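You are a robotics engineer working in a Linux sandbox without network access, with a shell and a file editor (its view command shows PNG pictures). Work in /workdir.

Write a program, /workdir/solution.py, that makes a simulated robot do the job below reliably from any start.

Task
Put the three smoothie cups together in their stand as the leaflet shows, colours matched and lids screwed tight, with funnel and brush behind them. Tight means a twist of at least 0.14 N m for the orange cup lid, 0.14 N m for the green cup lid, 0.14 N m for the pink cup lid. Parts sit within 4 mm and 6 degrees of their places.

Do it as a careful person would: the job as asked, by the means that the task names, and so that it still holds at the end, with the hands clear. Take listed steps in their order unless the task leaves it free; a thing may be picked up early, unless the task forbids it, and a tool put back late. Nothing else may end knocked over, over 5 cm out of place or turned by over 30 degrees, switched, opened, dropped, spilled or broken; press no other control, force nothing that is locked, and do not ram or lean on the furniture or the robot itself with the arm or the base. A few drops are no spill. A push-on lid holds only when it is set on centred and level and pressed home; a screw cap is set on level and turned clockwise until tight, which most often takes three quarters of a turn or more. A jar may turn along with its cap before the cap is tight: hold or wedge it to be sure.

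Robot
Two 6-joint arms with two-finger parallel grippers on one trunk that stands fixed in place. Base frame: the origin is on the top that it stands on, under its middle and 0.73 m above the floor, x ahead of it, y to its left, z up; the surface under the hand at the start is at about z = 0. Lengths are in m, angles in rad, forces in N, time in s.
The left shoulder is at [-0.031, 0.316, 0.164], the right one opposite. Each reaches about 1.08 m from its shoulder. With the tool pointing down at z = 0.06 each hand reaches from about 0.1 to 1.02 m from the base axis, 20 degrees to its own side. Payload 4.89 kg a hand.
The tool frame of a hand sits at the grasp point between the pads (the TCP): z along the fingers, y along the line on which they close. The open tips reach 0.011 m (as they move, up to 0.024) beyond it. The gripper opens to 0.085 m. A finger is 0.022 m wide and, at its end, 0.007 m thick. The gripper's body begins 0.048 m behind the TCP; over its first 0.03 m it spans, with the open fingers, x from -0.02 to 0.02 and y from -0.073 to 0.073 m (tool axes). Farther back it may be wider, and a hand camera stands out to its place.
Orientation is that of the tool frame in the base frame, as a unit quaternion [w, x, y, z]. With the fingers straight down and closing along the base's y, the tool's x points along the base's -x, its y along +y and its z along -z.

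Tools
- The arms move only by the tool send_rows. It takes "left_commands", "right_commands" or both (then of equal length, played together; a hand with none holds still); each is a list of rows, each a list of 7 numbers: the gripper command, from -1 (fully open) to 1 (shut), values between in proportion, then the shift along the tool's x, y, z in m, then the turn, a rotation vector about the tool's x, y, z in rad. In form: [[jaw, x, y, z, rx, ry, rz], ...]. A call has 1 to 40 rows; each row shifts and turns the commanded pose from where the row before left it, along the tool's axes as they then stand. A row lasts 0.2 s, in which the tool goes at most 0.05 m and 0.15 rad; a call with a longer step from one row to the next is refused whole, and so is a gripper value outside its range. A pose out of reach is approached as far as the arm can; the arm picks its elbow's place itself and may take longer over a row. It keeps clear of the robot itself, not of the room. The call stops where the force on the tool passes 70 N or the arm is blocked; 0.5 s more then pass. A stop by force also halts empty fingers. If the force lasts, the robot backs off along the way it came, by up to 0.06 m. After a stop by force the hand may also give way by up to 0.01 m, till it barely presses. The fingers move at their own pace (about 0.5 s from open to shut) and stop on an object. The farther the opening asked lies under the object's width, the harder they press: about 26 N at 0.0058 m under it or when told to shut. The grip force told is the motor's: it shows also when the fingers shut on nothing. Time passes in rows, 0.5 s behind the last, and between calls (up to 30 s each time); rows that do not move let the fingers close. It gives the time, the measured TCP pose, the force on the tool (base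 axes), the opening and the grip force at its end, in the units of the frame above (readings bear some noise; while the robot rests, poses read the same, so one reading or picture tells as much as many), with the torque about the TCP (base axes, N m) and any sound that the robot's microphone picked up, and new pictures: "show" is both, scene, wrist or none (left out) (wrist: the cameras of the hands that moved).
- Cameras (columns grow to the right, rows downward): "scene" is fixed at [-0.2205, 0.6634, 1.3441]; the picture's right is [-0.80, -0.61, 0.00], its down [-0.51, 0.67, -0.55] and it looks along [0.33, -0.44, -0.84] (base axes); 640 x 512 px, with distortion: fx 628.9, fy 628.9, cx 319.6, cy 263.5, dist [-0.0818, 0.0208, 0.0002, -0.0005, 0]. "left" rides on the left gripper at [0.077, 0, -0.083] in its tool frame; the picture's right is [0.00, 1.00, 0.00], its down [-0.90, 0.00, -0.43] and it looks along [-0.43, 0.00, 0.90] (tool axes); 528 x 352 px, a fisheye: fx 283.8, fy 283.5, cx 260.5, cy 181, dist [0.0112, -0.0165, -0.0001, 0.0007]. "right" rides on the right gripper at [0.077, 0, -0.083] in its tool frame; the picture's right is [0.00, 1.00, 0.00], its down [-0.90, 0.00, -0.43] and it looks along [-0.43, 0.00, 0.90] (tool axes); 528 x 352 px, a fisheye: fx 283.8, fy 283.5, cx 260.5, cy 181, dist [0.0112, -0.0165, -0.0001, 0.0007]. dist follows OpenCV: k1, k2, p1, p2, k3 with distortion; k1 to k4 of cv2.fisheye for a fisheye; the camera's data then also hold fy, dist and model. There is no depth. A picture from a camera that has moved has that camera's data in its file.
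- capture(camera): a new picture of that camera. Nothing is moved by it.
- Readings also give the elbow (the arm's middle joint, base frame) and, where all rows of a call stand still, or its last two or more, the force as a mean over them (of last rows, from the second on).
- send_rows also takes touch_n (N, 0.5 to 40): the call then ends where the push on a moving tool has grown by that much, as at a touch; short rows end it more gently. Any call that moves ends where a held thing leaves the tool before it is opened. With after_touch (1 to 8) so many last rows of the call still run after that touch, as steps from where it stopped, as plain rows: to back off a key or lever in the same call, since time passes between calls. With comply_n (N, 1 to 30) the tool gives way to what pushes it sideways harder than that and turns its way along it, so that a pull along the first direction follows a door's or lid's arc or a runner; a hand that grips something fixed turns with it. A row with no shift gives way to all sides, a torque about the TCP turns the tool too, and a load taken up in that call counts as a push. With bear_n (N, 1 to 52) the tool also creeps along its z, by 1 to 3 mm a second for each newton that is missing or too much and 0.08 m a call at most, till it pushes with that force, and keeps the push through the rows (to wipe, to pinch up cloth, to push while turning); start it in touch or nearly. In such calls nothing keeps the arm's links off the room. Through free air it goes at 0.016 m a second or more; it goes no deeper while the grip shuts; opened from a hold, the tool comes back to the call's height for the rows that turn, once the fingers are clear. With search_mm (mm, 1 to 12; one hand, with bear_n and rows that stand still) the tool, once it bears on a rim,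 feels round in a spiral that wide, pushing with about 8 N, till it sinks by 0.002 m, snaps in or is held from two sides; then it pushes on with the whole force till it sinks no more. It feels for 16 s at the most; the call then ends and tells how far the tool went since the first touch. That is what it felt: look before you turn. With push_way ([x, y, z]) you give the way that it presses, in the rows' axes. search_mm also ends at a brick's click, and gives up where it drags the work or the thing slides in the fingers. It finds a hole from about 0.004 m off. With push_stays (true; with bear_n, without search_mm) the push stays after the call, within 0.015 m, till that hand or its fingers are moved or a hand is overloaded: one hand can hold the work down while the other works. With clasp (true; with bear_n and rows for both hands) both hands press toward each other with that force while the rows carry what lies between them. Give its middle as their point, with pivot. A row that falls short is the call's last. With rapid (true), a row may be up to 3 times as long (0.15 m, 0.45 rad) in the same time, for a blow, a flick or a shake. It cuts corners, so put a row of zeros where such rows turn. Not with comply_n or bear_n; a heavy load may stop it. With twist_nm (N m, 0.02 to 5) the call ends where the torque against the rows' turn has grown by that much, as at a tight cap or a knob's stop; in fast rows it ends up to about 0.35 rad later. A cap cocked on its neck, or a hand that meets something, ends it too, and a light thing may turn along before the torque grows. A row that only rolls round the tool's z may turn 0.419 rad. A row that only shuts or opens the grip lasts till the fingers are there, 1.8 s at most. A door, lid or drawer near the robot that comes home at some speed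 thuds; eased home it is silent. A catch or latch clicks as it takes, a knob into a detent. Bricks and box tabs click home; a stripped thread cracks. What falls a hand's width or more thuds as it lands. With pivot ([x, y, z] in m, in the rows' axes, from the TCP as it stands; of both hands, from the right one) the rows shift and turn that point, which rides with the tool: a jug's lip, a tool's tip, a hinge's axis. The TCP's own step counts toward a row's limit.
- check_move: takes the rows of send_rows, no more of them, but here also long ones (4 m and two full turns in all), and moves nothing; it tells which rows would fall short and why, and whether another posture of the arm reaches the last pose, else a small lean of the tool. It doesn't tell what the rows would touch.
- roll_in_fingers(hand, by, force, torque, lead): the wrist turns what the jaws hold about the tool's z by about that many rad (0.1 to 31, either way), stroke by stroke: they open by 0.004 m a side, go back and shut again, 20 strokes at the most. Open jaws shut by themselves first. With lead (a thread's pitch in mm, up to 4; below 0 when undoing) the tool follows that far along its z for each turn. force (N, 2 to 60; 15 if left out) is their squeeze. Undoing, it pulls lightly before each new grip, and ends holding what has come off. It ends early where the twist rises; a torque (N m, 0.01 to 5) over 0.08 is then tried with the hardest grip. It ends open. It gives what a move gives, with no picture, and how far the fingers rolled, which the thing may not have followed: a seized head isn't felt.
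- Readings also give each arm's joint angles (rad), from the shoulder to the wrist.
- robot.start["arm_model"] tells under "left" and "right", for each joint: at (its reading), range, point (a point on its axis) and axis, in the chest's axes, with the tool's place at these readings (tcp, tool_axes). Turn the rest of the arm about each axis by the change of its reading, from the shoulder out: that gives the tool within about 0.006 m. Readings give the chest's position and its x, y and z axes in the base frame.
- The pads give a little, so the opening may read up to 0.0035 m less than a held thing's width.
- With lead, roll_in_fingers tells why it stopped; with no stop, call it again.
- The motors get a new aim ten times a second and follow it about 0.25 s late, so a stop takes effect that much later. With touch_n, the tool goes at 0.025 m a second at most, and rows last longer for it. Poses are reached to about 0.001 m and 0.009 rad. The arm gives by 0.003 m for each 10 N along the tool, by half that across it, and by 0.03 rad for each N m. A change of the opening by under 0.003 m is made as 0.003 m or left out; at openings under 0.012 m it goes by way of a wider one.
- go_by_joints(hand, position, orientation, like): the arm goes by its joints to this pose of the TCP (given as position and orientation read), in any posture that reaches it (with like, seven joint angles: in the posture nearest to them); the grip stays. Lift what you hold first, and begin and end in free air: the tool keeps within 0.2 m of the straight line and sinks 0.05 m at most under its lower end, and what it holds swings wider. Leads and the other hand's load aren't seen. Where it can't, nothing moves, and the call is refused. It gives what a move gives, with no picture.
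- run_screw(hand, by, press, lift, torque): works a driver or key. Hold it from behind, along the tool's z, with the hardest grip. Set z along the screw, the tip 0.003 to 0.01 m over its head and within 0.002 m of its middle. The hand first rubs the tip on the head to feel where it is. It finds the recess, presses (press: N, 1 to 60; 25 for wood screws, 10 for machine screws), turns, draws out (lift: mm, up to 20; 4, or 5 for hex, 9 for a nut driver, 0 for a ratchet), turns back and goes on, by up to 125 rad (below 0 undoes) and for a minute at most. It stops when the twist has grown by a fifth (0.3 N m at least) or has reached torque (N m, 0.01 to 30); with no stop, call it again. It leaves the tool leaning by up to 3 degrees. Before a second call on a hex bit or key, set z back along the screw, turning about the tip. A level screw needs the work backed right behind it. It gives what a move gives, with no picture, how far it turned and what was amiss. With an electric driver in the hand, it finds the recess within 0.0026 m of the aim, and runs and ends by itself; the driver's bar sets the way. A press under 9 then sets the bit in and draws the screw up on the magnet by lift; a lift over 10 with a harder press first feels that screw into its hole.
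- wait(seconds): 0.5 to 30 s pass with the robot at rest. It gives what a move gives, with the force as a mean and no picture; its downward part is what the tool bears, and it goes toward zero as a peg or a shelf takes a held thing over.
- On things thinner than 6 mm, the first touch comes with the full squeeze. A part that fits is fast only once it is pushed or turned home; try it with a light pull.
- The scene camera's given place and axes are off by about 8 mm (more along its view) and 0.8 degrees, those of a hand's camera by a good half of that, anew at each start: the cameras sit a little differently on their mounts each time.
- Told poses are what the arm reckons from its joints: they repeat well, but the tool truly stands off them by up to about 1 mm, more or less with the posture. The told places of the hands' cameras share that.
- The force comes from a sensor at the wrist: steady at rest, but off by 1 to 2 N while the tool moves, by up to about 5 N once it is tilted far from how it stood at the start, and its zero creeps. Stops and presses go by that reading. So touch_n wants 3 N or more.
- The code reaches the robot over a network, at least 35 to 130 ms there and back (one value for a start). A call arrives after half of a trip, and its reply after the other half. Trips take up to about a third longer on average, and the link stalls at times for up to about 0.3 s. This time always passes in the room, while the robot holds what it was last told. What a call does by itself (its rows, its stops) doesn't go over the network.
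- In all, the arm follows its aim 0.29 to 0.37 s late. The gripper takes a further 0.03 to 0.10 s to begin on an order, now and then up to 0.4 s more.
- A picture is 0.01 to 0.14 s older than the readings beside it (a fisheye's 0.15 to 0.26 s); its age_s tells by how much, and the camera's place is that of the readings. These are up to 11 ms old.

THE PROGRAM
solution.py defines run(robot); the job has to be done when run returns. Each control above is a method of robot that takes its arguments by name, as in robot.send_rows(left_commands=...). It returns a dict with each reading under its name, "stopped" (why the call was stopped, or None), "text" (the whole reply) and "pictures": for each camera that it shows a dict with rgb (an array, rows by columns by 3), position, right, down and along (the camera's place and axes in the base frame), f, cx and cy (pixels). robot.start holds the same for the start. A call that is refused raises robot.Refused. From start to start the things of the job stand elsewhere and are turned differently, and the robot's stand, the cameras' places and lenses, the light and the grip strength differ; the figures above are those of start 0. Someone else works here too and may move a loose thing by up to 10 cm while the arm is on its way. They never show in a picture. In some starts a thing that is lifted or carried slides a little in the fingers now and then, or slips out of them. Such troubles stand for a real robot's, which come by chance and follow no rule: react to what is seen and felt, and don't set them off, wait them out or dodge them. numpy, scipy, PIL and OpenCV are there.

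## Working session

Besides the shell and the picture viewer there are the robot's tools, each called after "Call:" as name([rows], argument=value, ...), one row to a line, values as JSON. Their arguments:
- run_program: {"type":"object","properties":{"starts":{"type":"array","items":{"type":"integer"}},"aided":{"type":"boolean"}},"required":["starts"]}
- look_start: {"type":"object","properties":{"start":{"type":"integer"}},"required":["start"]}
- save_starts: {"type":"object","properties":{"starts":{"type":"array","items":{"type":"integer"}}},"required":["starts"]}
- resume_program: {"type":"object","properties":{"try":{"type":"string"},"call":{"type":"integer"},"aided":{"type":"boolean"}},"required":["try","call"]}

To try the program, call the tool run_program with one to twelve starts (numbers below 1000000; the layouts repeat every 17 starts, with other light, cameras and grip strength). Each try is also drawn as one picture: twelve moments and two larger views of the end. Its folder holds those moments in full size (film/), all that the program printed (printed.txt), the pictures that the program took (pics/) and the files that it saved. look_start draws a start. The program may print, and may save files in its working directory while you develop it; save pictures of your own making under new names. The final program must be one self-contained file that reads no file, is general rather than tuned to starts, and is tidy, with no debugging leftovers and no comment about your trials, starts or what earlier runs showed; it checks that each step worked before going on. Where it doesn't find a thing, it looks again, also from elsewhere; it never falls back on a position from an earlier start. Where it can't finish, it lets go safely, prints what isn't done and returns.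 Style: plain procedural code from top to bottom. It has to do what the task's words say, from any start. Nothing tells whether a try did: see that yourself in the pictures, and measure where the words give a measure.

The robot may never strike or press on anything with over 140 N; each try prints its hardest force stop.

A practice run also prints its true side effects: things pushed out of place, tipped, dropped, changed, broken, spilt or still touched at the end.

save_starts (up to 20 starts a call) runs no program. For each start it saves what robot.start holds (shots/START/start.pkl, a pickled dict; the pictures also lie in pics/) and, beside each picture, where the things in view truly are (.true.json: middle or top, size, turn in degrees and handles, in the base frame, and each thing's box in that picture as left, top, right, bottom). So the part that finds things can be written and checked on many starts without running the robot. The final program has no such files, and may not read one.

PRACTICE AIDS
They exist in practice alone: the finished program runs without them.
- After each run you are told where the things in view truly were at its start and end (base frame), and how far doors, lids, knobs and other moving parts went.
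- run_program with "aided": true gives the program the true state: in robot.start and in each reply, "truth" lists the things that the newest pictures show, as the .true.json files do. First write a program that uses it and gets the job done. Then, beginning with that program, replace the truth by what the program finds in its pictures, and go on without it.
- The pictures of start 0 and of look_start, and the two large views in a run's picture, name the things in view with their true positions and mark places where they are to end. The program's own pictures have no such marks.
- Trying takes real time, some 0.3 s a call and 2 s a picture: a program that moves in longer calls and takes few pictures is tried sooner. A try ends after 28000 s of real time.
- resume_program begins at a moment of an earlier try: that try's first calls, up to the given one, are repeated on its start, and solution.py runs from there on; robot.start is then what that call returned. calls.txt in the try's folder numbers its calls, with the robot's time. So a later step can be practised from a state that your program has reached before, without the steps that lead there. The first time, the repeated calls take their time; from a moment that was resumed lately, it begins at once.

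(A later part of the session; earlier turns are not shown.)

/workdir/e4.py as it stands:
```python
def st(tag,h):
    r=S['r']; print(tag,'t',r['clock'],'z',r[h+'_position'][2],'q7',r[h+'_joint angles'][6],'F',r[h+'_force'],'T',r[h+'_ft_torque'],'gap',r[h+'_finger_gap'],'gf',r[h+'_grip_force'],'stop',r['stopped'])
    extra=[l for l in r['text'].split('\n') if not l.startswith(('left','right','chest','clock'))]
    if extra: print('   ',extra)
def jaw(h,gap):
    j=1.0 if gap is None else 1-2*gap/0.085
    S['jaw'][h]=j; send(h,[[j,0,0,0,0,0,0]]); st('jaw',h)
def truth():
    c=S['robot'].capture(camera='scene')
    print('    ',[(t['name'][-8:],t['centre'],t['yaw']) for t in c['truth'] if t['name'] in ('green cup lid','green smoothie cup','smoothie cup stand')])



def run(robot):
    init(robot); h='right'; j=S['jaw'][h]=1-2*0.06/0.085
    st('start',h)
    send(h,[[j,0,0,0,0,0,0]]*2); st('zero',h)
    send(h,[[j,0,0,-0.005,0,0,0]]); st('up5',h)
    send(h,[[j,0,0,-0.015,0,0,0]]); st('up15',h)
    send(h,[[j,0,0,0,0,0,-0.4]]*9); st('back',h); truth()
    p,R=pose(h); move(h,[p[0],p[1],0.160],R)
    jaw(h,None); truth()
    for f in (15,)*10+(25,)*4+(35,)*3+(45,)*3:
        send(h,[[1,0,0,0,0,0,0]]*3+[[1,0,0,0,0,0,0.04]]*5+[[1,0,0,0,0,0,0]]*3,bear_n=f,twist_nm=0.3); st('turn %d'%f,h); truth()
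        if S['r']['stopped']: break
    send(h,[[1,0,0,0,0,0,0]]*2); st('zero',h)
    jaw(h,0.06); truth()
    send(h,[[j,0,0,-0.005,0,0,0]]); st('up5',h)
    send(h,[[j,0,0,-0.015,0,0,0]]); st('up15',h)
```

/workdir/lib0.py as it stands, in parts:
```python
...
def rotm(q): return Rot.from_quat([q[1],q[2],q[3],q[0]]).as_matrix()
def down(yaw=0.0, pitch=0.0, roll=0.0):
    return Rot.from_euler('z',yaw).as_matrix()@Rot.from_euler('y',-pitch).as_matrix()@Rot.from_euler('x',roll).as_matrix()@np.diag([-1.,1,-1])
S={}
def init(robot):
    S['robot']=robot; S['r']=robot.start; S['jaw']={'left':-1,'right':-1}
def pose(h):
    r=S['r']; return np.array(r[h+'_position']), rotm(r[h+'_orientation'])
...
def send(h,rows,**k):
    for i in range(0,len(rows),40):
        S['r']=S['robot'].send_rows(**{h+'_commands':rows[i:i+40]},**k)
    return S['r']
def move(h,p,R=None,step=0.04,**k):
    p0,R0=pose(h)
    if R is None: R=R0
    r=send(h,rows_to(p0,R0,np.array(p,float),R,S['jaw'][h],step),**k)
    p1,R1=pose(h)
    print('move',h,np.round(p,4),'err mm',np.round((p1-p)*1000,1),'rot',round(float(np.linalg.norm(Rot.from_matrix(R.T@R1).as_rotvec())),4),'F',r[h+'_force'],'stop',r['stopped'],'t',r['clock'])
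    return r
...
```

Call:
resume_program(try="runs/007_start0", call=214, aided=true)

```text
start 0: the program ran to its end; ended at 351 s after 43 calls; force stops 0; side effects: none; picture: runs/008_start0/film.png
truly, at the start (base frame, m): smoothie cup stand middle [0.284, 0.099, 0.026], turned -87.0 degrees; orange smoothie cup middle [0.411, 0.416, 0.063], turned -90.0 degrees; mixing grid middle [0.31, 0.526, 0.021], turned -90.0 degrees; orange smoothie straw middle [0.225, -0.131, 0.091], turned -96.0 degrees; green smoothie cup middle [0.411, 0.316, 0.063], turned -90.0 degrees; mixing grid middle [0.146, 0.299, 0.016], turned 156.0 degrees; green smoothie straw middle [0.211, -0.27, 0.091], turned -96.0 degrees; pink smoothie cup middle [0.41, 0.516, 0.063], turned -90.0 degrees; mixing grid middle [0.324, 0.411, 0.021], turned 60.0 degrees; pink smoothie straw middle [0.218, -0.201, 0.091], turned -96.0 degrees; filling funnel middle [0.256, 0.315, 0.032], turned -90.0 degrees; straw brush middle [0.204, -0.34, 0.082], turned -96.0 degrees; orange cup lid middle [0.308, -0.351, 0.024], turned -96.0 degrees; green cup lid middle [0.33, -0.142, 0.024], turned -96.0 degrees; pink cup lid middle [0.369, -0.251, 0.024], turned -96.0 degrees; smoothie cup leaflet middle [0.599, 0.078, 0.133], turned -88.0 degrees
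truly, at the end (base frame, m): smoothie cup stand middle [0.284, 0.099, 0.026], turned -87.0 degrees; orange smoothie cup middle [0.411, 0.416, 0.063], turned -90.0 degrees; mixing grid middle [0.31, 0.526, 0.021], turned -90.0 degrees; orange smoothie straw middle [0.225, -0.131, 0.091], turned -96.0 degrees; green smoothie cup middle [0.268, 0.099, 0.073], turned 165.0 degrees; mixing grid middle [0.146, 0.299, 0.016], turned 156.0 degrees; green smoothie straw middle [0.211, -0.27, 0.091], turned -96.0 degrees; pink smoothie cup middle [0.41, 0.516, 0.063], turned -90.0 degrees; mixing grid middle [0.268, 0.1, 0.123], turned -43.0 degrees; pink smoothie straw middle [0.218, -0.201, 0.091], turned -96.0 degrees; filling funnel middle [0.256, 0.315, 0.032], turned -90.0 degrees; straw brush middle [0.204, -0.34, 0.082], turned -96.0 degrees; orange cup lid middle [0.308, -0.351, 0.024], turned -96.0 degrees; green cup lid middle [0.268, 0.099, 0.137], turned 107.0 degrees; pink cup lid middle [0.369, -0.251, 0.024], turned -96.0 degrees; smoothie cup parts tray middle [0.336, 0.416, 0.005], turned -90.0 degrees
 [0.268, 0.099, 0.137], 177.0)]
turn 15 t 325.2 z 0.1575 q7 0.433 F [1.8, 0.7, 15.0] T [-0.2, -0.11, 0.05] gap 0.0428 gf 24.2 stop None
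     [('up stand', [0.284, 0.099, 0.026], -87.0), ('thie cup', [0.268, 0.099, 0.072], -148.0), (' cup lid', [0.268, 0.099, 0.137], 166.0)]
turn 15 t 329.0 z 0.1575 q7 0.635 F [0.3, -0.3, 16.0] T [-0.04, -0.05, 0.06] gap 0.0428 gf 24.1 stop None
     [('up stand', [0.284, 0.099, 0.026], -87.0), ('thie cup', [0.268, 0.099, 0.072], -160.0), (' cup lid', [0.268, 0.099, 0.137], 154.0)]
turn 25 t 332.9 z 0.1552 q7 0.831 F [-1.0, -2.2, 24.5] T [-0.17, 0.01, 0.15] gap 0.0424 gf 24.3 stop None
     [('up stand', [0.284, 0.099, 0.026], -87.0), ('thie cup', [0.268, 0.099, 0.072], -164.0), (' cup lid', [0.268, 0.1, 0.137], 142.0)]
turn 25 t 336.6 z 0.1551 q7 1.028 F [0.4, -0.7, 25.0] T [-0.3, 0.12, 0.04] gap 0.0424 gf 24.8 stop None
     [('up stand', [0.284, 0.099, 0.026], -87.0), ('thie cup', [0.268, 0.099, 0.072], -172.0), (' cup lid', [0.268, 0.099, 0.137], 131.0)]
turn 25 t 340.9 z 0.1551 q7 1.234 F [1.0, -1.0, 24.5] T [-0.29, 0.16, 0.05] gap 0.0424 gf 24.2 stop None
     [('up stand', [0.284, 0.099, 0.026], -87.0), ('thie cup', [0.268, 0.099, 0.072], 177.0), (' cup lid', [0.268, 0.099, 0.137], 119.0)]
turn 25 t 345.1 z 0.1551 q7 1.436 F [0.5, -1.2, 24.7] T [-0.25, 0.13, 0.05] gap 0.0424 gf 24.6 stop None
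     [('up stand', [0.284, 0.099, 0.026], -87.0), ('thie cup', [0.268, 0.099, 0.072], 165.0), (' cup lid', [0.268, 0.099, 0.137], 107.0)]
turn 35 t 346.8 z 0.1553 q7 1.443 F [-0.6, -0.3, 1.4] T [-0.05, 0.0, -0.03] gap 0.0424 gf 24.6 stop stopped in row 6 (right hand): the torque grew by the amount asked; the commanded pose is now the measured one
    ['stopped in row 6 (right hand): the torque grew by the amount asked; the commanded pose is now the measured one']
     [('up stand', [0.284, 0.099, 0.026], -87.0), ('thie cup', [0.268, 0.099, 0.073], 165.0), (' cup lid', [0.268, 0.099, 0.137], 107.0)]
zero t 348.0 z 0.1553 q7 1.442 F [-0.4, -0.3, 0.8] T [-0.08, 0.04, -0.01] gap 0.0424 gf 24.2 stop None
jaw t 349.1 z 0.1553 q7 1.442 F [0.1, -0.3, -0.3] T [0.04, 0.01, 0.0] gap 0.0601 gf 0.0 stop None
     [('up stand', [0.284, 0.099, 0.026], -87.0), ('thie cup', [0.268, 0.099, 0.073], 165.0), (' cup lid', [0.268, 0.099, 0.137], 107.0)]
up5 t 350.1 z 0.1601 q7 1.442 F [0.3, 0.0, -0.1] T [-0.01, 0.05, -0.01] gap 0.0601 gf 0.0 stop None
up15 t 351.0 z 0.1751 q7 1.442 F [0.5, -0.1, -0.3] T [0.01, 0.06, -0.01] gap 0.0601 gf 0.1 stop None
```

```bash
cd /workdir; cat runs/008*/printed.txt | cut -c1-330 | sed 's/(.up stand., .0.284, 0.099, 0.026., -87.0), //'
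```

```text
start t 286.7 z 0.1561 q7 2.232 F [0.6, -0.2, 0.0] T [0.02, 0.07, -0.01] gap 0.0601 gf 0.0 stop None
zero t 287.8 z 0.1561 q7 2.232 F [0.0, -0.1, 0.0] T [0.01, -0.02, 0.0] gap 0.0601 gf 0.0 stop None
up5 t 289.4 z 0.1496 q7 2.232 F [-2.4, -2.3, 26.7] T [-0.19, 0.14, 0.0] gap 0.07 gf 18.4 stop None
up15 t 290.4 z 0.1559 q7 2.238 F [0.0, 0.0, 0.1] T [-0.01, 0.0, 0.0] gap 0.0601 gf 0.0 stop stopped in row 1 (right hand): the held thing left the tool; the commanded pose is now the measured one
    ['stopped in row 1 (right hand): the held thing left the tool; the commanded pose is now the measured one']
back t 292.9 z 0.1558 q7 -1.363 F [0.0, -0.1, 0.0] T [0.01, -0.02, 0.0] gap 0.0601 gf 0.0 stop None
     [('thie cup', [0.269, 0.099, 0.073], -109.0), (' cup lid', [0.269, 0.099, 0.138], -88.0)]
move right [0.267  0.0981 0.16  ] err mm [-0.1  0.  -0.2] rot 0.0026 F [-0.2, -0.3, -0.1] stop None t 293.9
jaw t 295.7 z 0.1601 q7 -1.361 F [0.4, -0.5, 0.1] T [0.07, 0.03, 0.0] gap 0.0433 gf 26.2 stop None
     [('thie cup', [0.268, 0.098, 0.073], -109.0), (' cup lid', [0.267, 0.098, 0.138], -88.0)]
turn 15 t 298.7 z 0.1581 q7 -1.166 F [0.5, -1.1, 15.9] T [-0.1, 0.05, 0.01] gap 0.0428 gf 24.2 stop None
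     [('thie cup', [0.268, 0.099, 0.072], -110.0), (' cup lid', [0.268, 0.099, 0.138], -102.0)]
turn 15 t 301.8 z 0.158 q7 -0.962 F [1.5, -0.4, 15.3] T [0.06, -0.11, 0.01] gap 0.0428 gf 24.3 stop None
     [('thie cup', [0.268, 0.099, 0.072], -110.0), (' cup lid', [0.268, 0.099, 0.138], -114.0)]
turn 15 t 304.8 z 0.1579 q7 -0.77 F [-0.1, -1.0, 15.7] T [-0.05, -0.12, 0.01] gap 0.0428 gf 24.5 stop None
     [('thie cup', [0.268, 0.099, 0.072], -110.0), (' cup lid', [0.268, 0.099, 0.137], -125.0)]
turn 15 t 307.8 z 0.1578 q7 -0.564 F [0.9, 1.3, 12.8] T [0.08, -0.02, 0.03] gap 0.0428 gf 24.2 stop None
     [('thie cup', [0.268, 0.099, 0.072], -110.0), (' cup lid', [0.268, 0.099, 0.137], -137.0)]
turn 15 t 310.8 z 0.1576 q7 -0.367 F [-0.1, -0.6, 15.5] T [-0.08, -0.08, 0.04] gap 0.0428 gf 24.3 stop None
     [('thie cup', [0.268, 0.099, 0.072], -111.0), (' cup lid', [0.268, 0.099, 0.137], -148.0)]
turn 15 t 314.2 z 0.1576 q7 -0.168 F [0.9, 1.0, 15.1] T [0.03, -0.07, 0.04] gap 0.0428 gf 24.0 stop None
     [('thie cup', [0.268, 0.099, 0.072], -115.0), (' cup lid', [0.268, 0.099, 0.137], -160.0)]
turn 15 t 318.0 z 0.1575 q7 0.035 F [0.8, 0.6, 15.1] T [0.07, -0.06, 0.04] gap 0.0428 gf 24.5 stop None
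     [('thie cup', [0.268, 0.099, 0.072], -126.0), (' cup lid', [0.268, 0.099, 0.137], -171.0)]
turn 15 t 321.8 z 0.1575 q7 0.237 F [1.8, 0.4, 15.2] T [0.02, -0.03, 0.03] gap 0.0428 gf 24.8 stop None
     [('thie cup', [0.268, 0.099, 0.072], -137.0), (' cup lid', [0.268, 0.099, 0.137], 177.0)]
turn 15 t 325.2 z 0.1575 q7 0.433 F [1.8, 0.7, 15.0] T [-0.2, -0.11, 0.05] gap 0.0428 gf 24.2 stop None
     [('thie cup', [0.268, 0.099, 0.072], -148.0), (' cup lid', [0.268, 0.099, 0.137], 166.0)]
turn 15 t 329.0 z 0.1575 q7 0.635 F [0.3, -0.3, 16.0] T [-0.04, -0.05, 0.06] gap 0.0428 gf 24.1 stop None
     [('thie cup', [0.268, 0.099, 0.072], -160.0), (' cup lid', [0.268, 0.099, 0.137], 154.0)]
turn 25 t 332.9 z 0.1552 q7 0.831 F [-1.0, -2.2, 24.5] T [-0.17, 0.01, 0.15] gap 0.0424 gf 24.3 stop None
     [('thie cup', [0.268, 0.099, 0.072], -164.0), (' cup lid', [0.268, 0.1, 0.137], 142.0)]
turn 25 t 336.6 z 0.1551 q7 1.028 F [0.4, -0.7, 25.0] T [-0.3, 0.12, 0.04] gap 0.0424 gf 24.8 stop None
     [('thie cup', [0.268, 0.099, 0.072], -172.0), (' cup lid', [0.268, 0.099, 0.137], 131.0)]
turn 25 t 340.9 z 0.1551 q7 1.234 F [1.0, -1.0, 24.5] T [-0.29, 0.16, 0.05] gap 0.0424 gf 24.2 stop None
     [('thie cup', [0.268, 0.099, 0.072], 177.0), (' cup lid', [0.268, 0.099, 0.137], 119.0)]
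turn 25 t 345.1 z 0.1551 q7 1.436 F [0.5, -1.2, 24.7] T [-0.25, 0.13, 0.05] gap 0.0424 gf 24.6 stop None
     [('thie cup', [0.268, 0.099, 0.072], 165.0), (' cup lid', [0.268, 0.099, 0.137], 107.0)]
turn 35 t 346.8 z 0.1553 q7 1.443 F [-0.6, -0.3, 1.4] T [-0.05, 0.0, -0.03] gap 0.0424 gf 24.6 stop stopped in row 6 (right hand): the torque grew by the amount asked; the commanded pose is now the measured one
    ['stopped in row 6 (right hand): the torque grew by the amount asked; the commanded pose is now the measured one']
     [('thie cup', [0.268, 0.099, 0.073], 165.0), (' cup lid', [0.268, 0.099, 0.137], 107.0)]
zero t 348.0 z 0.1553 q7 1.442 F [-0.4, -0.3, 0.8] T [-0.08, 0.04, -0.01] gap 0.0424 gf 24.2 stop None
jaw t 349.1 z 0.1553 q7 1.442 F [0.1, -0.3, -0.3] T [0.04, 0.01, 0.0] gap 0.0601 gf 0.0 stop None
     [('thie cup', [0.268, 0.099, 0.073], 165.0), (' cup lid', [0.268, 0.099, 0.137], 107.0)]
up5 t 350.1 z 0.1601 q7 1.442 F [0.3, 0.0, -0.1] T [-0.01, 0.05, -0.01] gap 0.0601 gf 0.0 stop None
up15 t 351.0 z 0.1751 q7 1.442 F [0.5, -0.1, -0.3] T [0.01, 0.06, -0.01] gap 0.0601 gf 0.1 stop None
```

```bash
cd /workdir; grep -n "295.7" runs/008_start0/calls.txt; python3 - <<'E'
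s=open('e4.py').read()
s=s[:s.index('def run')]+'''
def run(robot):
    init(robot); h='right'; S['jaw'][h]=1
    def press(f):
        for i in range(8):
            F=S['r']['right_force'][2]
            if abs(F-f)<3: break
            send(h,[[1,0,0,(f-F)*0.0003/2,0,0,0]]*2); st('press',h)
    press(40); truth()
    for tw in (0.05,0.05,0.08,0.1,0.12,0.14,0.14,0.17,0.2,0.2,0.25,0.25,0.3,0.3,0.35):
        send(h,[[1,0,0,0.00002,0,0,0.03]]*30,twist_nm=tw); st('twist %.2f'%tw,h); truth(); press(40)
    jaw(h,0.06); truth()
'''
open('e4.py','w').write(s)
E
cat lib0.py e4.py > solution.py
```

```text
221:221 295.7 s send_rows
```

Call:
resume_program(try="runs/008_start0", call=221, aided=true)

```text
start 0: the program ran to its end; ended at 381 s after 81 calls; force stops 0; side effects: none; picture: runs/009_start0/film.png
truly, at the start (base frame, m): smoothie cup stand middle [0.284, 0.099, 0.026], turned -87.0 degrees; orange smoothie cup middle [0.411, 0.416, 0.063], turned -90.0 degrees; mixing grid middle [0.31, 0.526, 0.021], turned -90.0 degrees; orange smoothie straw middle [0.225, -0.131, 0.091], turned -96.0 degrees; green smoothie cup middle [0.411, 0.316, 0.063], turned -90.0 degrees; mixing grid middle [0.146, 0.299, 0.016], turned 156.0 degrees; green smoothie straw middle [0.211, -0.27, 0.091], turned -96.0 degrees; pink smoothie cup middle [0.41, 0.516, 0.063], turned -90.0 degrees; mixing grid middle [0.324, 0.411, 0.021], turned 60.0 degrees; pink smoothie straw middle [0.218, -0.201, 0.091], turned -96.0 degrees; filling funnel middle [0.256, 0.315, 0.032], turned -90.0 degrees; straw brush middle [0.204, -0.34, 0.082], turned -96.0 degrees; orange cup lid middle [0.308, -0.351, 0.024], turned -96.0 degrees; green cup lid middle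 [0.33, -0.142, 0.024], turned -96.0 degrees; pink cup lid middle [0.369, -0.251, 0.024], turned -96.0 degrees; smoothie cup leaflet middle [0.599, 0.078, 0.133], turned -88.0 degrees
truly, at the end (base frame, m): smoothie cup stand middle [0.285, 0.099, 0.026], turned -87.0 degrees; orange smoothie cup middle [0.411, 0.416, 0.063], turned -90.0 degrees; mixing grid middle [0.31, 0.526, 0.021], turned -90.0 degrees; orange smoothie straw middle [0.225, -0.131, 0.091], turned -96.0 degrees; green smoothie cup middle [0.268, 0.1, 0.073], turned -111.0 degrees; mixing grid middle [0.146, 0.299, 0.016], turned 156.0 degrees; green smoothie straw middle [0.211, -0.27, 0.091], turned -96.0 degrees; pink smoothie cup middle [0.41, 0.516, 0.063], turned -90.0 degrees; mixing grid middle [0.268, 0.099, 0.123], turned 41.0 degrees; pink smoothie straw middle [0.218, -0.201, 0.091], turned -96.0 degrees; filling funnel middle [0.256, 0.315, 0.032], turned -90.0 degrees; straw brush middle [0.204, -0.34, 0.082], turned -96.0 degrees; orange cup lid middle [0.308, -0.351, 0.024], turned -96.0 degrees; green cup lid middle [0.268, 0.1, 0.137], turned -168.0 degrees; pink cup lid middle [0.369, -0.251, 0.024], turned -96.0 degrees; smoothie cup parts tray middle [0.336, 0.416, 0.005], turned -90.0 degrees
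gf 24.9 stop stopped in row 5 (right hand): the torque grew by the amount asked; the commanded pose is now the measured one
    ['stopped in row 5 (right hand): the torque grew by the amount asked; the commanded pose is now the measured one']
     [('up stand', [0.285, 0.099, 0.026], -87.0), ('thie cup', [0.268, 0.1, 0.073], -110.0), (' cup lid', [0.268, 0.101, 0.137], -167.0)]
press t 367.2 z 0.1556 q7 -0.061 F [-2.7, -6.6, 28.5] T [-0.19, 0.22, 0.06] gap 0.0424 gf 24.0 stop None
press t 368.3 z 0.1555 q7 -0.063 F [-3.9, -8.1, 35.7] T [-0.27, 0.25, 0.08] gap 0.0424 gf 24.4 stop None
press t 369.4 z 0.1555 q7 -0.065 F [-4.0, -8.6, 38.4] T [-0.28, 0.28, 0.09] gap 0.0424 gf 23.8 stop None
twist 0.30 t 370.5 z 0.1558 q7 -0.051 F [0.3, -0.5, 2.0] T [-0.06, 0.05, -0.01] gap 0.0424 gf 24.7 stop stopped in row 3 (right hand): the torque grew by the amount asked; the commanded pose is now the measured one
    ['stopped in row 3 (right hand): the torque grew by the amount asked; the commanded pose is now the measured one']
     [('up stand', [0.285, 0.099, 0.026], -87.0), ('thie cup', [0.268, 0.1, 0.073], -110.0), (' cup lid', [0.268, 0.101, 0.137], -168.0)]
press t 371.7 z 0.1555 q7 -0.052 F [-3.3, -6.3, 28.6] T [-0.21, 0.15, 0.05] gap 0.0424 gf 24.8 stop None
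press t 372.8 z 0.1555 q7 -0.054 F [-3.8, -8.3, 35.9] T [-0.23, 0.25, 0.08] gap 0.0424 gf 24.5 stop None
press t 374.0 z 0.1554 q7 -0.054 F [-4.5, -8.2, 38.0] T [-0.28, 0.23, 0.1] gap 0.0424 gf 24.0 stop None
twist 0.35 t 375.1 z 0.1558 q7 -0.035 F [0.1, -0.8, 2.0] T [-0.01, 0.01, -0.02] gap 0.0424 gf 24.5 stop stopped in row 3 (right hand): the torque grew by the amount asked; the commanded pose is now the measured one
    ['stopped in row 3 (right hand): the torque grew by the amount asked; the commanded pose is now the measured one']
     [('up stand', [0.285, 0.099, 0.026], -87.0), ('thie cup', [0.268, 0.1, 0.073], -111.0), (' cup lid', [0.268, 0.101, 0.137], -169.0)]
press t 376.3 z 0.1556 q7 -0.037 F [-3.2, -6.1, 28.8] T [-0.24, 0.14, 0.05] gap 0.0424 gf 24.8 stop None
press t 377.4 z 0.1555 q7 -0.038 F [-4.2, -8.1, 35.7] T [-0.25, 0.18, 0.08] gap 0.0424 gf 23.9 stop None
press t 378.6 z 0.1555 q7 -0.04 F [-4.6, -8.4, 38.3] T [-0.3, 0.21, 0.09] gap 0.0424 gf 24.5 stop None
jaw t 380.5 z 0.1557 q7 -0.04 F [0.3, 0.3, 0.0] T [-0.05, 0.03, 0.0] gap 0.0601 gf 0.0 stop None
     [('up stand', [0.285, 0.099, 0.026], -87.0), ('thie cup', [0.268, 0.1, 0.073], -111.0), (' cup lid', [0.268, 0.1, 0.137], -168.0)]
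```

```bash
cd /workdir; cat runs/009*/printed.txt | cut -c1-170 | sed 's/(.up stand., .0.284, 0.099, 0.026., -87.0), //' | grep -v "^    \['stopped"
```

```text
press t 296.8 z 0.1564 q7 -1.36 F [0.4, -1.2, 18.8] T [-0.09, 0.05, 0.0] gap 0.0424 gf 24.8 stop None
press t 298.0 z 0.156 q7 -1.358 F [0.3, -2.2, 31.5] T [-0.29, 0.09, 0.01] gap 0.0424 gf 24.7 stop None
press t 299.1 z 0.156 q7 -1.358 F [-0.3, -3.2, 38.5] T [-0.34, 0.13, 0.0] gap 0.0424 gf 24.3 stop None
     [('thie cup', [0.268, 0.099, 0.072], -109.0), (' cup lid', [0.268, 0.1, 0.138], -93.0)]
twist 0.05 t 309.5 z 0.1558 q7 -0.511 F [-0.1, -0.5, 1.8] T [-0.05, 0.0, -0.02] gap 0.0424 gf 24.3 stop stopped in row 29 (right hand): the torque grew by the amount aske
     [('thie cup', [0.268, 0.1, 0.073], -110.0), (' cup lid', [0.268, 0.1, 0.137], -141.0)]
press t 310.7 z 0.1556 q7 -0.511 F [-3.0, -4.5, 26.5] T [-0.29, 0.16, 0.01] gap 0.0424 gf 24.2 stop None
press t 311.8 z 0.1556 q7 -0.513 F [-3.8, -7.0, 36.1] T [-0.34, 0.31, 0.03] gap 0.0424 gf 23.8 stop None
press t 312.9 z 0.1554 q7 -0.513 F [-4.7, -7.5, 40.9] T [-0.46, 0.3, 0.04] gap 0.0424 gf 24.6 stop None
twist 0.05 t 314.3 z 0.1557 q7 -0.454 F [0.0, -0.8, 2.2] T [-0.02, 0.0, -0.03] gap 0.0424 gf 24.0 stop stopped in row 3 (right hand): the torque grew by the amount asked;
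     [('thie cup', [0.269, 0.1, 0.073], -109.0), (' cup lid', [0.269, 0.1, 0.137], -145.0)]
press t 315.5 z 0.1555 q7 -0.456 F [-2.9, -5.4, 28.4] T [-0.3, 0.24, 0.01] gap 0.0424 gf 24.8 stop None
press t 316.6 z 0.1554 q7 -0.456 F [-3.7, -6.9, 35.7] T [-0.38, 0.31, 0.0] gap 0.0424 gf 24.5 stop None
press t 317.7 z 0.1554 q7 -0.456 F [-4.2, -8.1, 38.4] T [-0.34, 0.31, 0.01] gap 0.0424 gf 24.3 stop None
twist 0.08 t 318.9 z 0.1558 q7 -0.421 F [0.5, -0.7, 1.9] T [-0.09, 0.04, -0.06] gap 0.0424 gf 24.3 stop stopped in row 3 (right hand): the torque grew by the amount asked
     [('thie cup', [0.269, 0.1, 0.073], -109.0), (' cup lid', [0.269, 0.1, 0.138], -147.0)]
press t 320.1 z 0.1555 q7 -0.422 F [-3.4, -6.2, 28.7] T [-0.26, 0.16, -0.07] gap 0.0424 gf 24.4 stop None
press t 321.2 z 0.1554 q7 -0.421 F [-4.7, -8.0, 35.9] T [-0.27, 0.23, -0.09] gap 0.0424 gf 24.4 stop None
press t 322.4 z 0.1554 q7 -0.421 F [-4.6, -8.2, 37.8] T [-0.33, 0.28, -0.09] gap 0.0424 gf 24.0 stop None
twist 0.10 t 323.4 z 0.1558 q7 -0.401 F [0.7, -1.6, 2.2] T [-0.01, 0.08, -0.07] gap 0.0424 gf 24.8 stop stopped in row 3 (right hand): the torque grew by the amount asked
     [('thie cup', [0.269, 0.1, 0.073], -108.0), (' cup lid', [0.269, 0.1, 0.138], -148.0)]
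press t 324.6 z 0.1556 q7 -0.405 F [-3.1, -6.5, 29.0] T [-0.25, 0.18, -0.08] gap 0.0424 gf 24.5 stop None
press t 325.8 z 0.1555 q7 -0.405 F [-4.2, -8.5, 36.1] T [-0.24, 0.25, -0.1] gap 0.0424 gf 24.4 stop None
press t 326.9 z 0.1555 q7 -0.403 F [-4.3, -9.0, 38.3] T [-0.24, 0.3, -0.1] gap 0.0424 gf 24.3 stop None
twist 0.12 t 327.9 z 0.1558 q7 -0.389 F [-0.2, -1.2, 2.1] T [-0.08, -0.05, -0.06] gap 0.0424 gf 24.0 stop stopped in row 3 (right hand): the torque grew by the amount ask
     [('thie cup', [0.269, 0.1, 0.073], -107.0), (' cup lid', [0.269, 0.1, 0.138], -148.0)]
press t 329.2 z 0.1556 q7 -0.391 F [-3.0, -6.9, 29.1] T [-0.2, 0.2, -0.07] gap 0.0424 gf 24.0 stop None
press t 330.3 z 0.1555 q7 -0.391 F [-4.4, -8.4, 36.0] T [-0.27, 0.21, -0.09] gap 0.0424 gf 24.3 stop None
press t 331.4 z 0.1554 q7 -0.391 F [-4.4, -9.2, 38.3] T [-0.22, 0.27, -0.1] gap 0.0424 gf 24.5 stop None
twist 0.14 t 332.5 z 0.1558 q7 -0.365 F [0.4, -1.5, 2.7] T [-0.02, 0.03, -0.06] gap 0.0424 gf 24.3 stop stopped in row 3 (right hand): the torque grew by the amount asked
     [('thie cup', [0.269, 0.1, 0.073], -107.0), (' cup lid', [0.269, 0.1, 0.138], -150.0)]
press t 333.7 z 0.1555 q7 -0.368 F [-3.0, -6.3, 26.7] T [-0.17, 0.12, -0.06] gap 0.0424 gf 24.1 stop None
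press t 334.8 z 0.1554 q7 -0.368 F [-4.1, -8.5, 35.8] T [-0.22, 0.23, -0.08] gap 0.0424 gf 24.4 stop None
press t 336.0 z 0.1554 q7 -0.368 F [-4.5, -8.9, 38.6] T [-0.26, 0.25, -0.09] gap 0.0424 gf 23.6 stop None
twist 0.14 t 337.0 z 0.1558 q7 -0.351 F [0.0, -1.1, 2.1] T [-0.06, -0.04, -0.06] gap 0.0424 gf 24.4 stop stopped in row 3 (right hand): the torque grew by the amount aske
     [('thie cup', [0.269, 0.1, 0.073], -106.0), (' cup lid', [0.269, 0.1, 0.138], -150.0)]
press t 338.2 z 0.1555 q7 -0.354 F [-3.3, -6.8, 29.0] T [-0.23, 0.15, -0.06] gap 0.0424 gf 23.9 stop None
press t 339.4 z 0.1554 q7 -0.353 F [-4.7, -8.4, 36.2] T [-0.28, 0.16, -0.08] gap 0.0424 gf 24.0 stop None
press t 340.5 z 0.1554 q7 -0.353 F [-5.0, -9.0, 38.4] T [-0.25, 0.17, -0.08] gap 0.0424 gf 24.5 stop None
twist 0.17 t 341.6 z 0.1558 q7 -0.323 F [0.0, -1.2, 2.4] T [-0.04, -0.07, -0.05] gap 0.0424 gf 24.6 stop stopped in row 3 (right hand): the torque grew by the amount aske
     [('thie cup', [0.269, 0.1, 0.073], -106.0), (' cup lid', [0.269, 0.1, 0.137], -152.0)]
press t 342.8 z 0.1555 q7 -0.325 F [-2.9, -5.8, 26.6] T [-0.26, 0.13, -0.05] gap 0.0424 gf 24.2 stop None
press t 344.0 z 0.1554 q7 -0.325 F [-4.0, -8.2, 36.0] T [-0.28, 0.24, -0.07] gap 0.0424 gf 23.8 stop None
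press t 345.1 z 0.1554 q7 -0.325 F [-4.7, -8.9, 38.7] T [-0.27, 0.22, -0.07] gap 0.0424 gf 24.3 stop None
twist 0.20 t 346.3 z 0.1557 q7 -0.293 F [0.2, -1.3, 1.9] T [0.0, -0.01, -0.04] gap 0.0424 gf 24.7 stop stopped in row 3 (right hand): the torque grew by the amount asked;
     [('thie cup', [0.268, 0.1, 0.073], -106.0), (' cup lid', [0.269, 0.101, 0.137], -154.0)]
press t 347.5 z 0.1555 q7 -0.295 F [-3.0, -6.7, 28.8] T [-0.21, 0.18, -0.03] gap 0.0424 gf 24.0 stop None
press t 348.6 z 0.1554 q7 -0.295 F [-4.4, -8.7, 35.9] T [-0.2, 0.19, -0.04] gap 0.0424 gf 24.4 stop None
press t 349.8 z 0.1554 q7 -0.295 F [-4.6, -9.1, 38.3] T [-0.23, 0.23, -0.06] gap 0.0424 gf 24.4 stop None
twist 0.20 t 350.9 z 0.1557 q7 -0.267 F [0.1, -1.4, 1.8] T [0.02, -0.02, -0.04] gap 0.0424 gf 24.3 stop stopped in row 3 (right hand): the torque grew by the amount asked
     [('thie cup', [0.268, 0.1, 0.073], -107.0), (' cup lid', [0.269, 0.101, 0.137], -155.0)]
press t 352.1 z 0.1554 q7 -0.269 F [-3.3, -6.6, 28.7] T [-0.18, 0.16, -0.03] gap 0.0424 gf 24.1 stop None
press t 353.2 z 0.1554 q7 -0.269 F [-4.2, -8.8, 35.9] T [-0.2, 0.21, -0.05] gap 0.0424 gf 24.2 stop None
press t 354.3 z 0.1554 q7 -0.267 F [-4.9, -8.3, 38.8] T [-0.3, 0.21, -0.05] gap 0.0424 gf 24.2 stop None
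twist 0.25 t 355.9 z 0.1558 q7 -0.19 F [0.1, -1.6, 2.5] T [0.01, -0.01, -0.04] gap 0.0424 gf 23.9 stop stopped in row 4 (right hand): the torque grew by the amount asked;
     [('thie cup', [0.268, 0.1, 0.073], -108.0), (' cup lid', [0.268, 0.101, 0.137], -160.0)]
press t 357.1 z 0.1555 q7 -0.192 F [-2.6, -6.4, 26.2] T [-0.15, 0.14, -0.02] gap 0.0424 gf 24.1 stop None
press t 358.3 z 0.1554 q7 -0.192 F [-3.9, -8.9, 35.8] T [-0.17, 0.23, -0.02] gap 0.0424 gf 24.4 stop None
press t 359.4 z 0.1554 q7 -0.194 F [-4.7, -9.4, 40.1] T [-0.27, 0.24, -0.03] gap 0.0424 gf 24.5 stop None
twist 0.25 t 360.5 z 0.1558 q7 -0.159 F [-0.1, -1.3, 2.4] T [-0.05, -0.07, -0.05] gap 0.0424 gf 24.5 stop stopped in row 3 (right hand): the torque grew by the amount ask
     [('thie cup', [0.268, 0.1, 0.073], -108.0), (' cup lid', [0.268, 0.101, 0.137], -161.0)]
press t 361.7 z 0.1555 q7 -0.162 F [-2.7, -6.4, 26.0] T [-0.18, 0.13, -0.04] gap 0.0424 gf 24.4 stop None
press t 362.9 z 0.1554 q7 -0.162 F [-4.0, -8.3, 35.7] T [-0.26, 0.21, -0.05] gap 0.0424 gf 24.9 stop None
press t 364.0 z 0.1554 q7 -0.162 F [-4.7, -9.3, 40.5] T [-0.3, 0.25, -0.06] gap 0.0424 gf 24.3 stop None
twist 0.30 t 365.9 z 0.1558 q7 -0.058 F [0.5, -0.9, 2.2] T [-0.04, 0.09, -0.01] gap 0.0424 gf 24.9 stop stopped in row 5 (right hand): the torque grew by the amount asked
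     [('up stand', [0.285, 0.099, 0.026], -87.0), ('thie cup', [0.268, 0.1, 0.073], -110.0), (' cup lid', [0.268, 0.101, 0.137], -167.0)]
press t 367.2 z 0.1556 q7 -0.061 F [-2.7, -6.6, 28.5] T [-0.19, 0.22, 0.06] gap 0.0424 gf 24.0 stop None
press t 368.3 z 0.1555 q7 -0.063 F [-3.9, -8.1, 35.7] T [-0.27, 0.25, 0.08] gap 0.0424 gf 24.4 stop None
press t 369.4 z 0.1555 q7 -0.065 F [-4.0, -8.6, 38.4] T [-0.28, 0.28, 0.09] gap 0.0424 gf 23.8 stop None
twist 0.30 t 370.5 z 0.1558 q7 -0.051 F [0.3, -0.5, 2.0] T [-0.06, 0.05, -0.01] gap 0.0424 gf 24.7 stop stopped in row 3 (right hand): the torque grew by the amount asked
     [('up stand', [0.285, 0.099, 0.026], -87.0), ('thie cup', [0.268, 0.1, 0.073], -110.0), (' cup lid', [0.268, 0.101, 0.137], -168.0)]
press t 371.7 z 0.1555 q7 -0.052 F [-3.3, -6.3, 28.6] T [-0.21, 0.15, 0.05] gap 0.0424 gf 24.8 stop None
press t 372.8 z 0.1555 q7 -0.054 F [-3.8, -8.3, 35.9] T [-0.23, 0.25, 0.08] gap 0.0424 gf 24.5 stop None
press t 374.0 z 0.1554 q7 -0.054 F [-4.5, -8.2, 38.0] T [-0.28, 0.23, 0.1] gap 0.0424 gf 24.0 stop None
twist 0.35 t 375.1 z 0.1558 q7 -0.035 F [0.1, -0.8, 2.0] T [-0.01, 0.01, -0.02] gap 0.0424 gf 24.5 stop stopped in row 3 (right hand): the torque grew by the amount asked
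     [('up stand', [0.285, 0.099, 0.026], -87.0), ('thie cup', [0.268, 0.1, 0.073], -111.0), (' cup lid', [0.268, 0.101, 0.137], -169.0)]
press t 376.3 z 0.1556 q7 -0.037 F [-3.2, -6.1, 28.8] T [-0.24, 0.14, 0.05] gap 0.0424 gf 24.8 stop None
press t 377.4 z 0.1555 q7 -0.038 F [-4.2, -8.1, 35.7] T [-0.25, 0.18, 0.08] gap 0.0424 gf 23.9 stop None
press t 378.6 z 0.1555 q7 -0.04 F [-4.6, -8.4, 38.3] T [-0.3, 0.21, 0.09] gap 0.0424 gf 24.5 stop None
jaw t 380.5 z 0.1557 q7 -0.04 F [0.3, 0.3, 0.0] T [-0.05, 0.03, 0.0] gap 0.0601 gf 0.0 stop None
     [('up stand', [0.285, 0.099, 0.026], -87.0), ('thie cup', [0.268, 0.1, 0.073], -111.0), (' cup lid', [0.268, 0.1, 0.137], -168.0)]
```

```bash
cd /workdir; cat > kin0.py <<'E'
BASE={'left':np.array([0.06,0.42,0.164]),'right':np.array([0.06,-0.42,0.164])}
SIDE={'left':-1,'right':1}
def ik(h,p,R):
    s=SIDE[h]; b=BASE[h]; z=R[:,2]; W=p-0.242*z; d=W-b; r=np.hypot(d[0],d[1])
    if r<0.136: return None
    phi=np.arctan2(d[1],d[0])-s*np.arcsin(0.134/r)
    f=np.array([np.cos(phi),np.sin(phi),0]); n=s*np.array([-f[1],f[0],0])
    a=s*np.cross(z,n); a/=np.linalg.norm(a)
    w1=W-0.1*a; u=(w1-b)@f; v=w1[2]-b[2]; D=np.hypot(u,v)
    c=(D*D-0.425**2-0.392**2)/(2*0.425*0.392)
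    if abs(c)>1: return None
    q4=np.arccos(c); q2=np.arctan2(u,v)-np.arctan2(0.392*np.sin(q4),0.425+0.392*c)
    beta=np.arctan2(-a[2],a@f)
    q=np.array([s*phi,q2,0,q4,q2+q4-beta,np.arccos(z@n),s*np.arctan2(np.cross(-a,R[:,0])@z,-a@R[:,0])])
    return q
E
python3 - <<'E'
import numpy as np,pickle
exec(open('kin0.py').read())
L=pickle.load(open('runs/003_start0/log.pkl','rb'))
print(np.abs(np.array([ik(l['hand'],l['p'],l['R'])-l['q'] for l in L])).max(0))
E
cat > e5.py <<'E'
LOG=[]
def snap(h,tag):
    r=S['robot'].wait(seconds=0.5); S['r']=r
    c=S['robot'].capture(camera=h)
    LOG.append(dict(hand=h,tag=tag,pic=c['pictures'][h],p=np.array(r[h+'_position']),R=rotm(r[h+'_orientation']),other={k:v for k,v in r.items() if k.startswith(('left','right'))}))
def run(robot):
    init(robot)
    move('right',[0.40,-0.16,0.30],down(0))
    move('left',[0.40,0.15,0.30],down(0))
    move('left',[0.40,0.10,0.36],down(-1.57,0.0))
    move('left',[0.40,0.08,0.40],down(-1.57,1.13)); snap('left','side')
    move('right',[0.40,-0.16,0.30],down(1.57)); snap('left','front')
    move('right',[0.40,-0.16,0.30],down(0.0)); move('right',[0.40,-0.16,0.30],down(-1.57)); snap('left','cam')
    S['jaw']['right']=0.75; send('right',[[0.75,0,0,0,0,0,0]]); snap('left','cam closed')
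    S['jaw']['right']=-1
    move('right',[0.40,-0.3,0.30],down(0.0))
    move('left',[0.40,0.2,0.33],down(-1.57,0.0)); move('left',[0.40,0.3,0.33],down(0,0.0))
    move('left',[0.45,0.3,0.36],down(0,1.1)); snap('left','wall')
    move('left',[0.40,0.5,0.30],down(0,0.0))
    move('right',[0.38,-0.05,0.25],down(1.0)); move('right',[0.3,0.03,0.2],down(2.1,0.9)); snap('right','left shoulder')
    move('right',[0.36,-0.05,0.25],down(1.0)); move('right',[0.33,-0.05,0.25],down(2.8,0.7)); snap('right','mast')
    move('right',[0.36,-0.05,0.25],down(1.0)); move('right',[0.40,-0.35,0.30],down(0.0))
    rng=np.random.default_rng(0); res=[]
    for h in ('right','left'):
        p0,R0=pose(h)
        for i in range(130):
            r=rng.uniform(0.1,0.24); th=rng.uniform(-0.3,1.0) if h=='right' else rng.uniform(-1.5,1.4)
            z=rng.choice([0.04,0.1,0.17,0.3]); pitch=rng.choice([0,0,0.2,0.35,0.5])
            p=BASE[h]*[1,1,0]+[r*np.cos(th),r*np.sin(th),z]
            yaw=rng.uniform(-2.9,2.9) if pitch==0 else (th+np.pi+rng.uniform(-1.2,1.2)+np.pi)%(2*np.pi)-np.pi
            R=down(yaw,pitch); q=ik(h,p,R)
            if q is None or abs(q[6])>2.9: continue
            phi=SIDE[h]*q[0]; yaw=phi+(yaw-phi+np.pi)%(2*np.pi)-np.pi
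            o=BASE[h]*[1,1,0]+[0.36*np.cos(th),0.36*np.sin(th),z]
            way=[(p0,R0),((p0+o)/2,down(yaw/2,pitch/2)),(o,R),(p,R)]
            rows=[[-1,*map(float,A.T@(b-a)),*map(float,Rot.from_matrix(A.T@B).as_rotvec())] for (a,A),(b,B) in zip(way,way[1:])]
            c=robot.check_move(**{h+'_commands':rows})
            res.append((h,p,yaw,pitch,o,c['text'],{k:v for k,v in c.items() if k not in ('pictures','truth','text')}))
    pickle.dump(LOG,open('log.pkl','wb')); pickle.dump(res,open('chk.pkl','wb'))
E
cat lib0.py kin0.py e5.py > solution.py
```

```text
[0.0024156  0.0016187  0.         0.0016147  0.00257935 0.00219976
 0.00316424]
```

Call:
run_program(starts=[0])

```text
start 0: the program ran to its end; ended at 73 s after 238 calls; force stops 0; side effects: none; picture: runs/010_start0/film.png
truly, at the start (base frame, m): smoothie cup stand middle [0.284, 0.099, 0.026], turned -87.0 degrees; orange smoothie cup middle [0.411, 0.416, 0.063], turned -90.0 degrees; mixing grid middle [0.31, 0.526, 0.021], turned -90.0 degrees; orange smoothie straw middle [0.225, -0.131, 0.091], turned -96.0 degrees; green smoothie cup middle [0.411, 0.316, 0.063], turned -90.0 degrees; mixing grid middle [0.146, 0.299, 0.016], turned 156.0 degrees; green smoothie straw middle [0.211, -0.27, 0.091], turned -96.0 degrees; pink smoothie cup middle [0.41, 0.516, 0.063], turned -90.0 degrees; mixing grid middle [0.324, 0.411, 0.021], turned 60.0 degrees; pink smoothie straw middle [0.218, -0.201, 0.091], turned -96.0 degrees; filling funnel middle [0.256, 0.315, 0.032], turned -90.0 degrees; straw brush middle [0.204, -0.34, 0.082], turned -96.0 degrees; orange cup lid middle [0.308, -0.351, 0.024], turned -96.0 degrees; green cup lid middle [0.33, -0.142,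 0.024], turned -96.0 degrees; pink cup lid middle [0.369, -0.251, 0.024], turned -96.0 degrees; smoothie cup leaflet middle [0.599, 0.078, 0.133], turned -88.0 degrees
truly, at the end (base frame, m): smoothie cup stand middle [0.284, 0.099, 0.026], turned -87.0 degrees; orange smoothie cup middle [0.411, 0.416, 0.063], turned -90.0 degrees; mixing grid middle [0.31, 0.526, 0.021], turned -90.0 degrees; orange smoothie straw middle [0.225, -0.131, 0.091], turned -96.0 degrees; green smoothie cup middle [0.411, 0.316, 0.063], turned -90.0 degrees; green smoothie straw middle [0.211, -0.27, 0.091], turned -96.0 degrees; pink smoothie cup middle [0.41, 0.516, 0.063], turned -90.0 degrees; mixing grid middle [0.324, 0.411, 0.021], turned 60.0 degrees; pink smoothie straw middle [0.218, -0.201, 0.091], turned -96.0 degrees; filling funnel middle [0.256, 0.315, 0.032], turned -90.0 degrees; straw brush middle [0.204, -0.34, 0.082], turned -96.0 degrees; orange cup lid middle [0.308, -0.351, 0.024], turned -96.0 degrees; green cup lid middle [0.33, -0.142, 0.024], turned -96.0 degrees; pink cup lid middle [0.369, -0.251, 0.024], turned -96.0 degrees; smoothie cup parts tray middle [0.336, 0.416, 0.005], turned -90.0 degrees; smoothie cup fittings tray middle [0.309, -0.245, 0.025], turned -96.0 degrees
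move right [ 0.4  -0.16  0.3 ] err mm [ 0.9 -7.4 -1.5] rot 0.0581 F [2.1, -33.6, -2.8] stop None t 1.9
move left [0.4  0.15 0.3 ] err mm [ 1.3 -6.9  3.8] rot 0.0302 F [0.5, -0.6, -0.6] stop None t 3.7
move left [0.4  0.1  0.36] err mm [-0.8 -0.6  0.3] rot 0.0045 F [0.5, 0.4, -0.5] stop None t 6.8
move left [0.4  0.08 0.4 ] err mm [0.4 0.1 0.3] rot 0.0031 F [-0.1, 1.6, 1.0] stop None t 9.3
move right [ 0.4  -0.16  0.3 ] err mm [ 0.4 -0.4 -0.1] rot 0.0029 F [0.0, -0.2, 0.1] stop None t 13.6
move right [ 0.4  -0.16  0.3 ] err mm [ 0.3 -0.5 -0.4] rot 0.0028 F [0.2, 0.0, 0.3] stop None t 17.9
move right [ 0.4  -0.16  0.3 ] err mm [ 0.3 -0.6 -0.7] rot 0.0041 F [0.5, 0.2, 0.5] stop None t 21.0
move right [ 0.4 -0.3  0.3] err mm [-0.1  0.1  0.3] rot 0.0063 F [0.2, 0.1, -0.2] stop None t 27.9
move left [0.4  0.2  0.33] err mm [ 0.3  0.  -0.4] rot 0.0083 F [0.1, -0.2, -0.9] stop None t 30.5
move left [0.4  0.3  0.33] err mm [ 0.2 -0.2  0.5] rot 0.0102 F [-1.3, -0.6, -1.2] stop None t 33.6
move left [0.45 0.3  0.36] err mm [-0.2  0.4 -0.6] rot 0.0045 F [-2.6, 2.0, -0.2] stop None t 35.9
move left [0.4 0.5 0.3] err mm [-0.7  0.1  0.4] rot 0.0049 F [-0.2, -0.4, -0.7] stop None t 39.4
move right [ 0.38 -0.05  0.25] err mm [-0.8  0.  -1.3] rot 0.0047 F [0.0, -0.3, 0.1] stop None t 41.7
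move right [0.3  0.03 0.2 ] err mm [ 0.7 -0.4  1. ] rot 0.0059 F [-0.6, -0.1, -0.9] stop None t 44.5
move right [ 0.36 -0.05  0.25] err mm [ 0.4  0.4 -0.2] rot 0.0025 F [0.0, 0.0, -0.3] stop None t 48.3
move right [ 0.33 -0.05  0.25] err mm [ 0.1 -0.2  0. ] rot 0.0024 F [-0.4, -0.4, -1.3] stop None t 51.9
move right [ 0.36 -0.05  0.25] err mm [0.4 0.2 0.1] rot 0.0059 F [0.0, -0.5, 0.5] stop None t 56.5
move right [ 0.4  -0.35  0.3 ] err mm [-0.4 -0.3 -0.2] rot 0.0066 F [-0.2, 0.0, 0.3] stop None t 58.9
```

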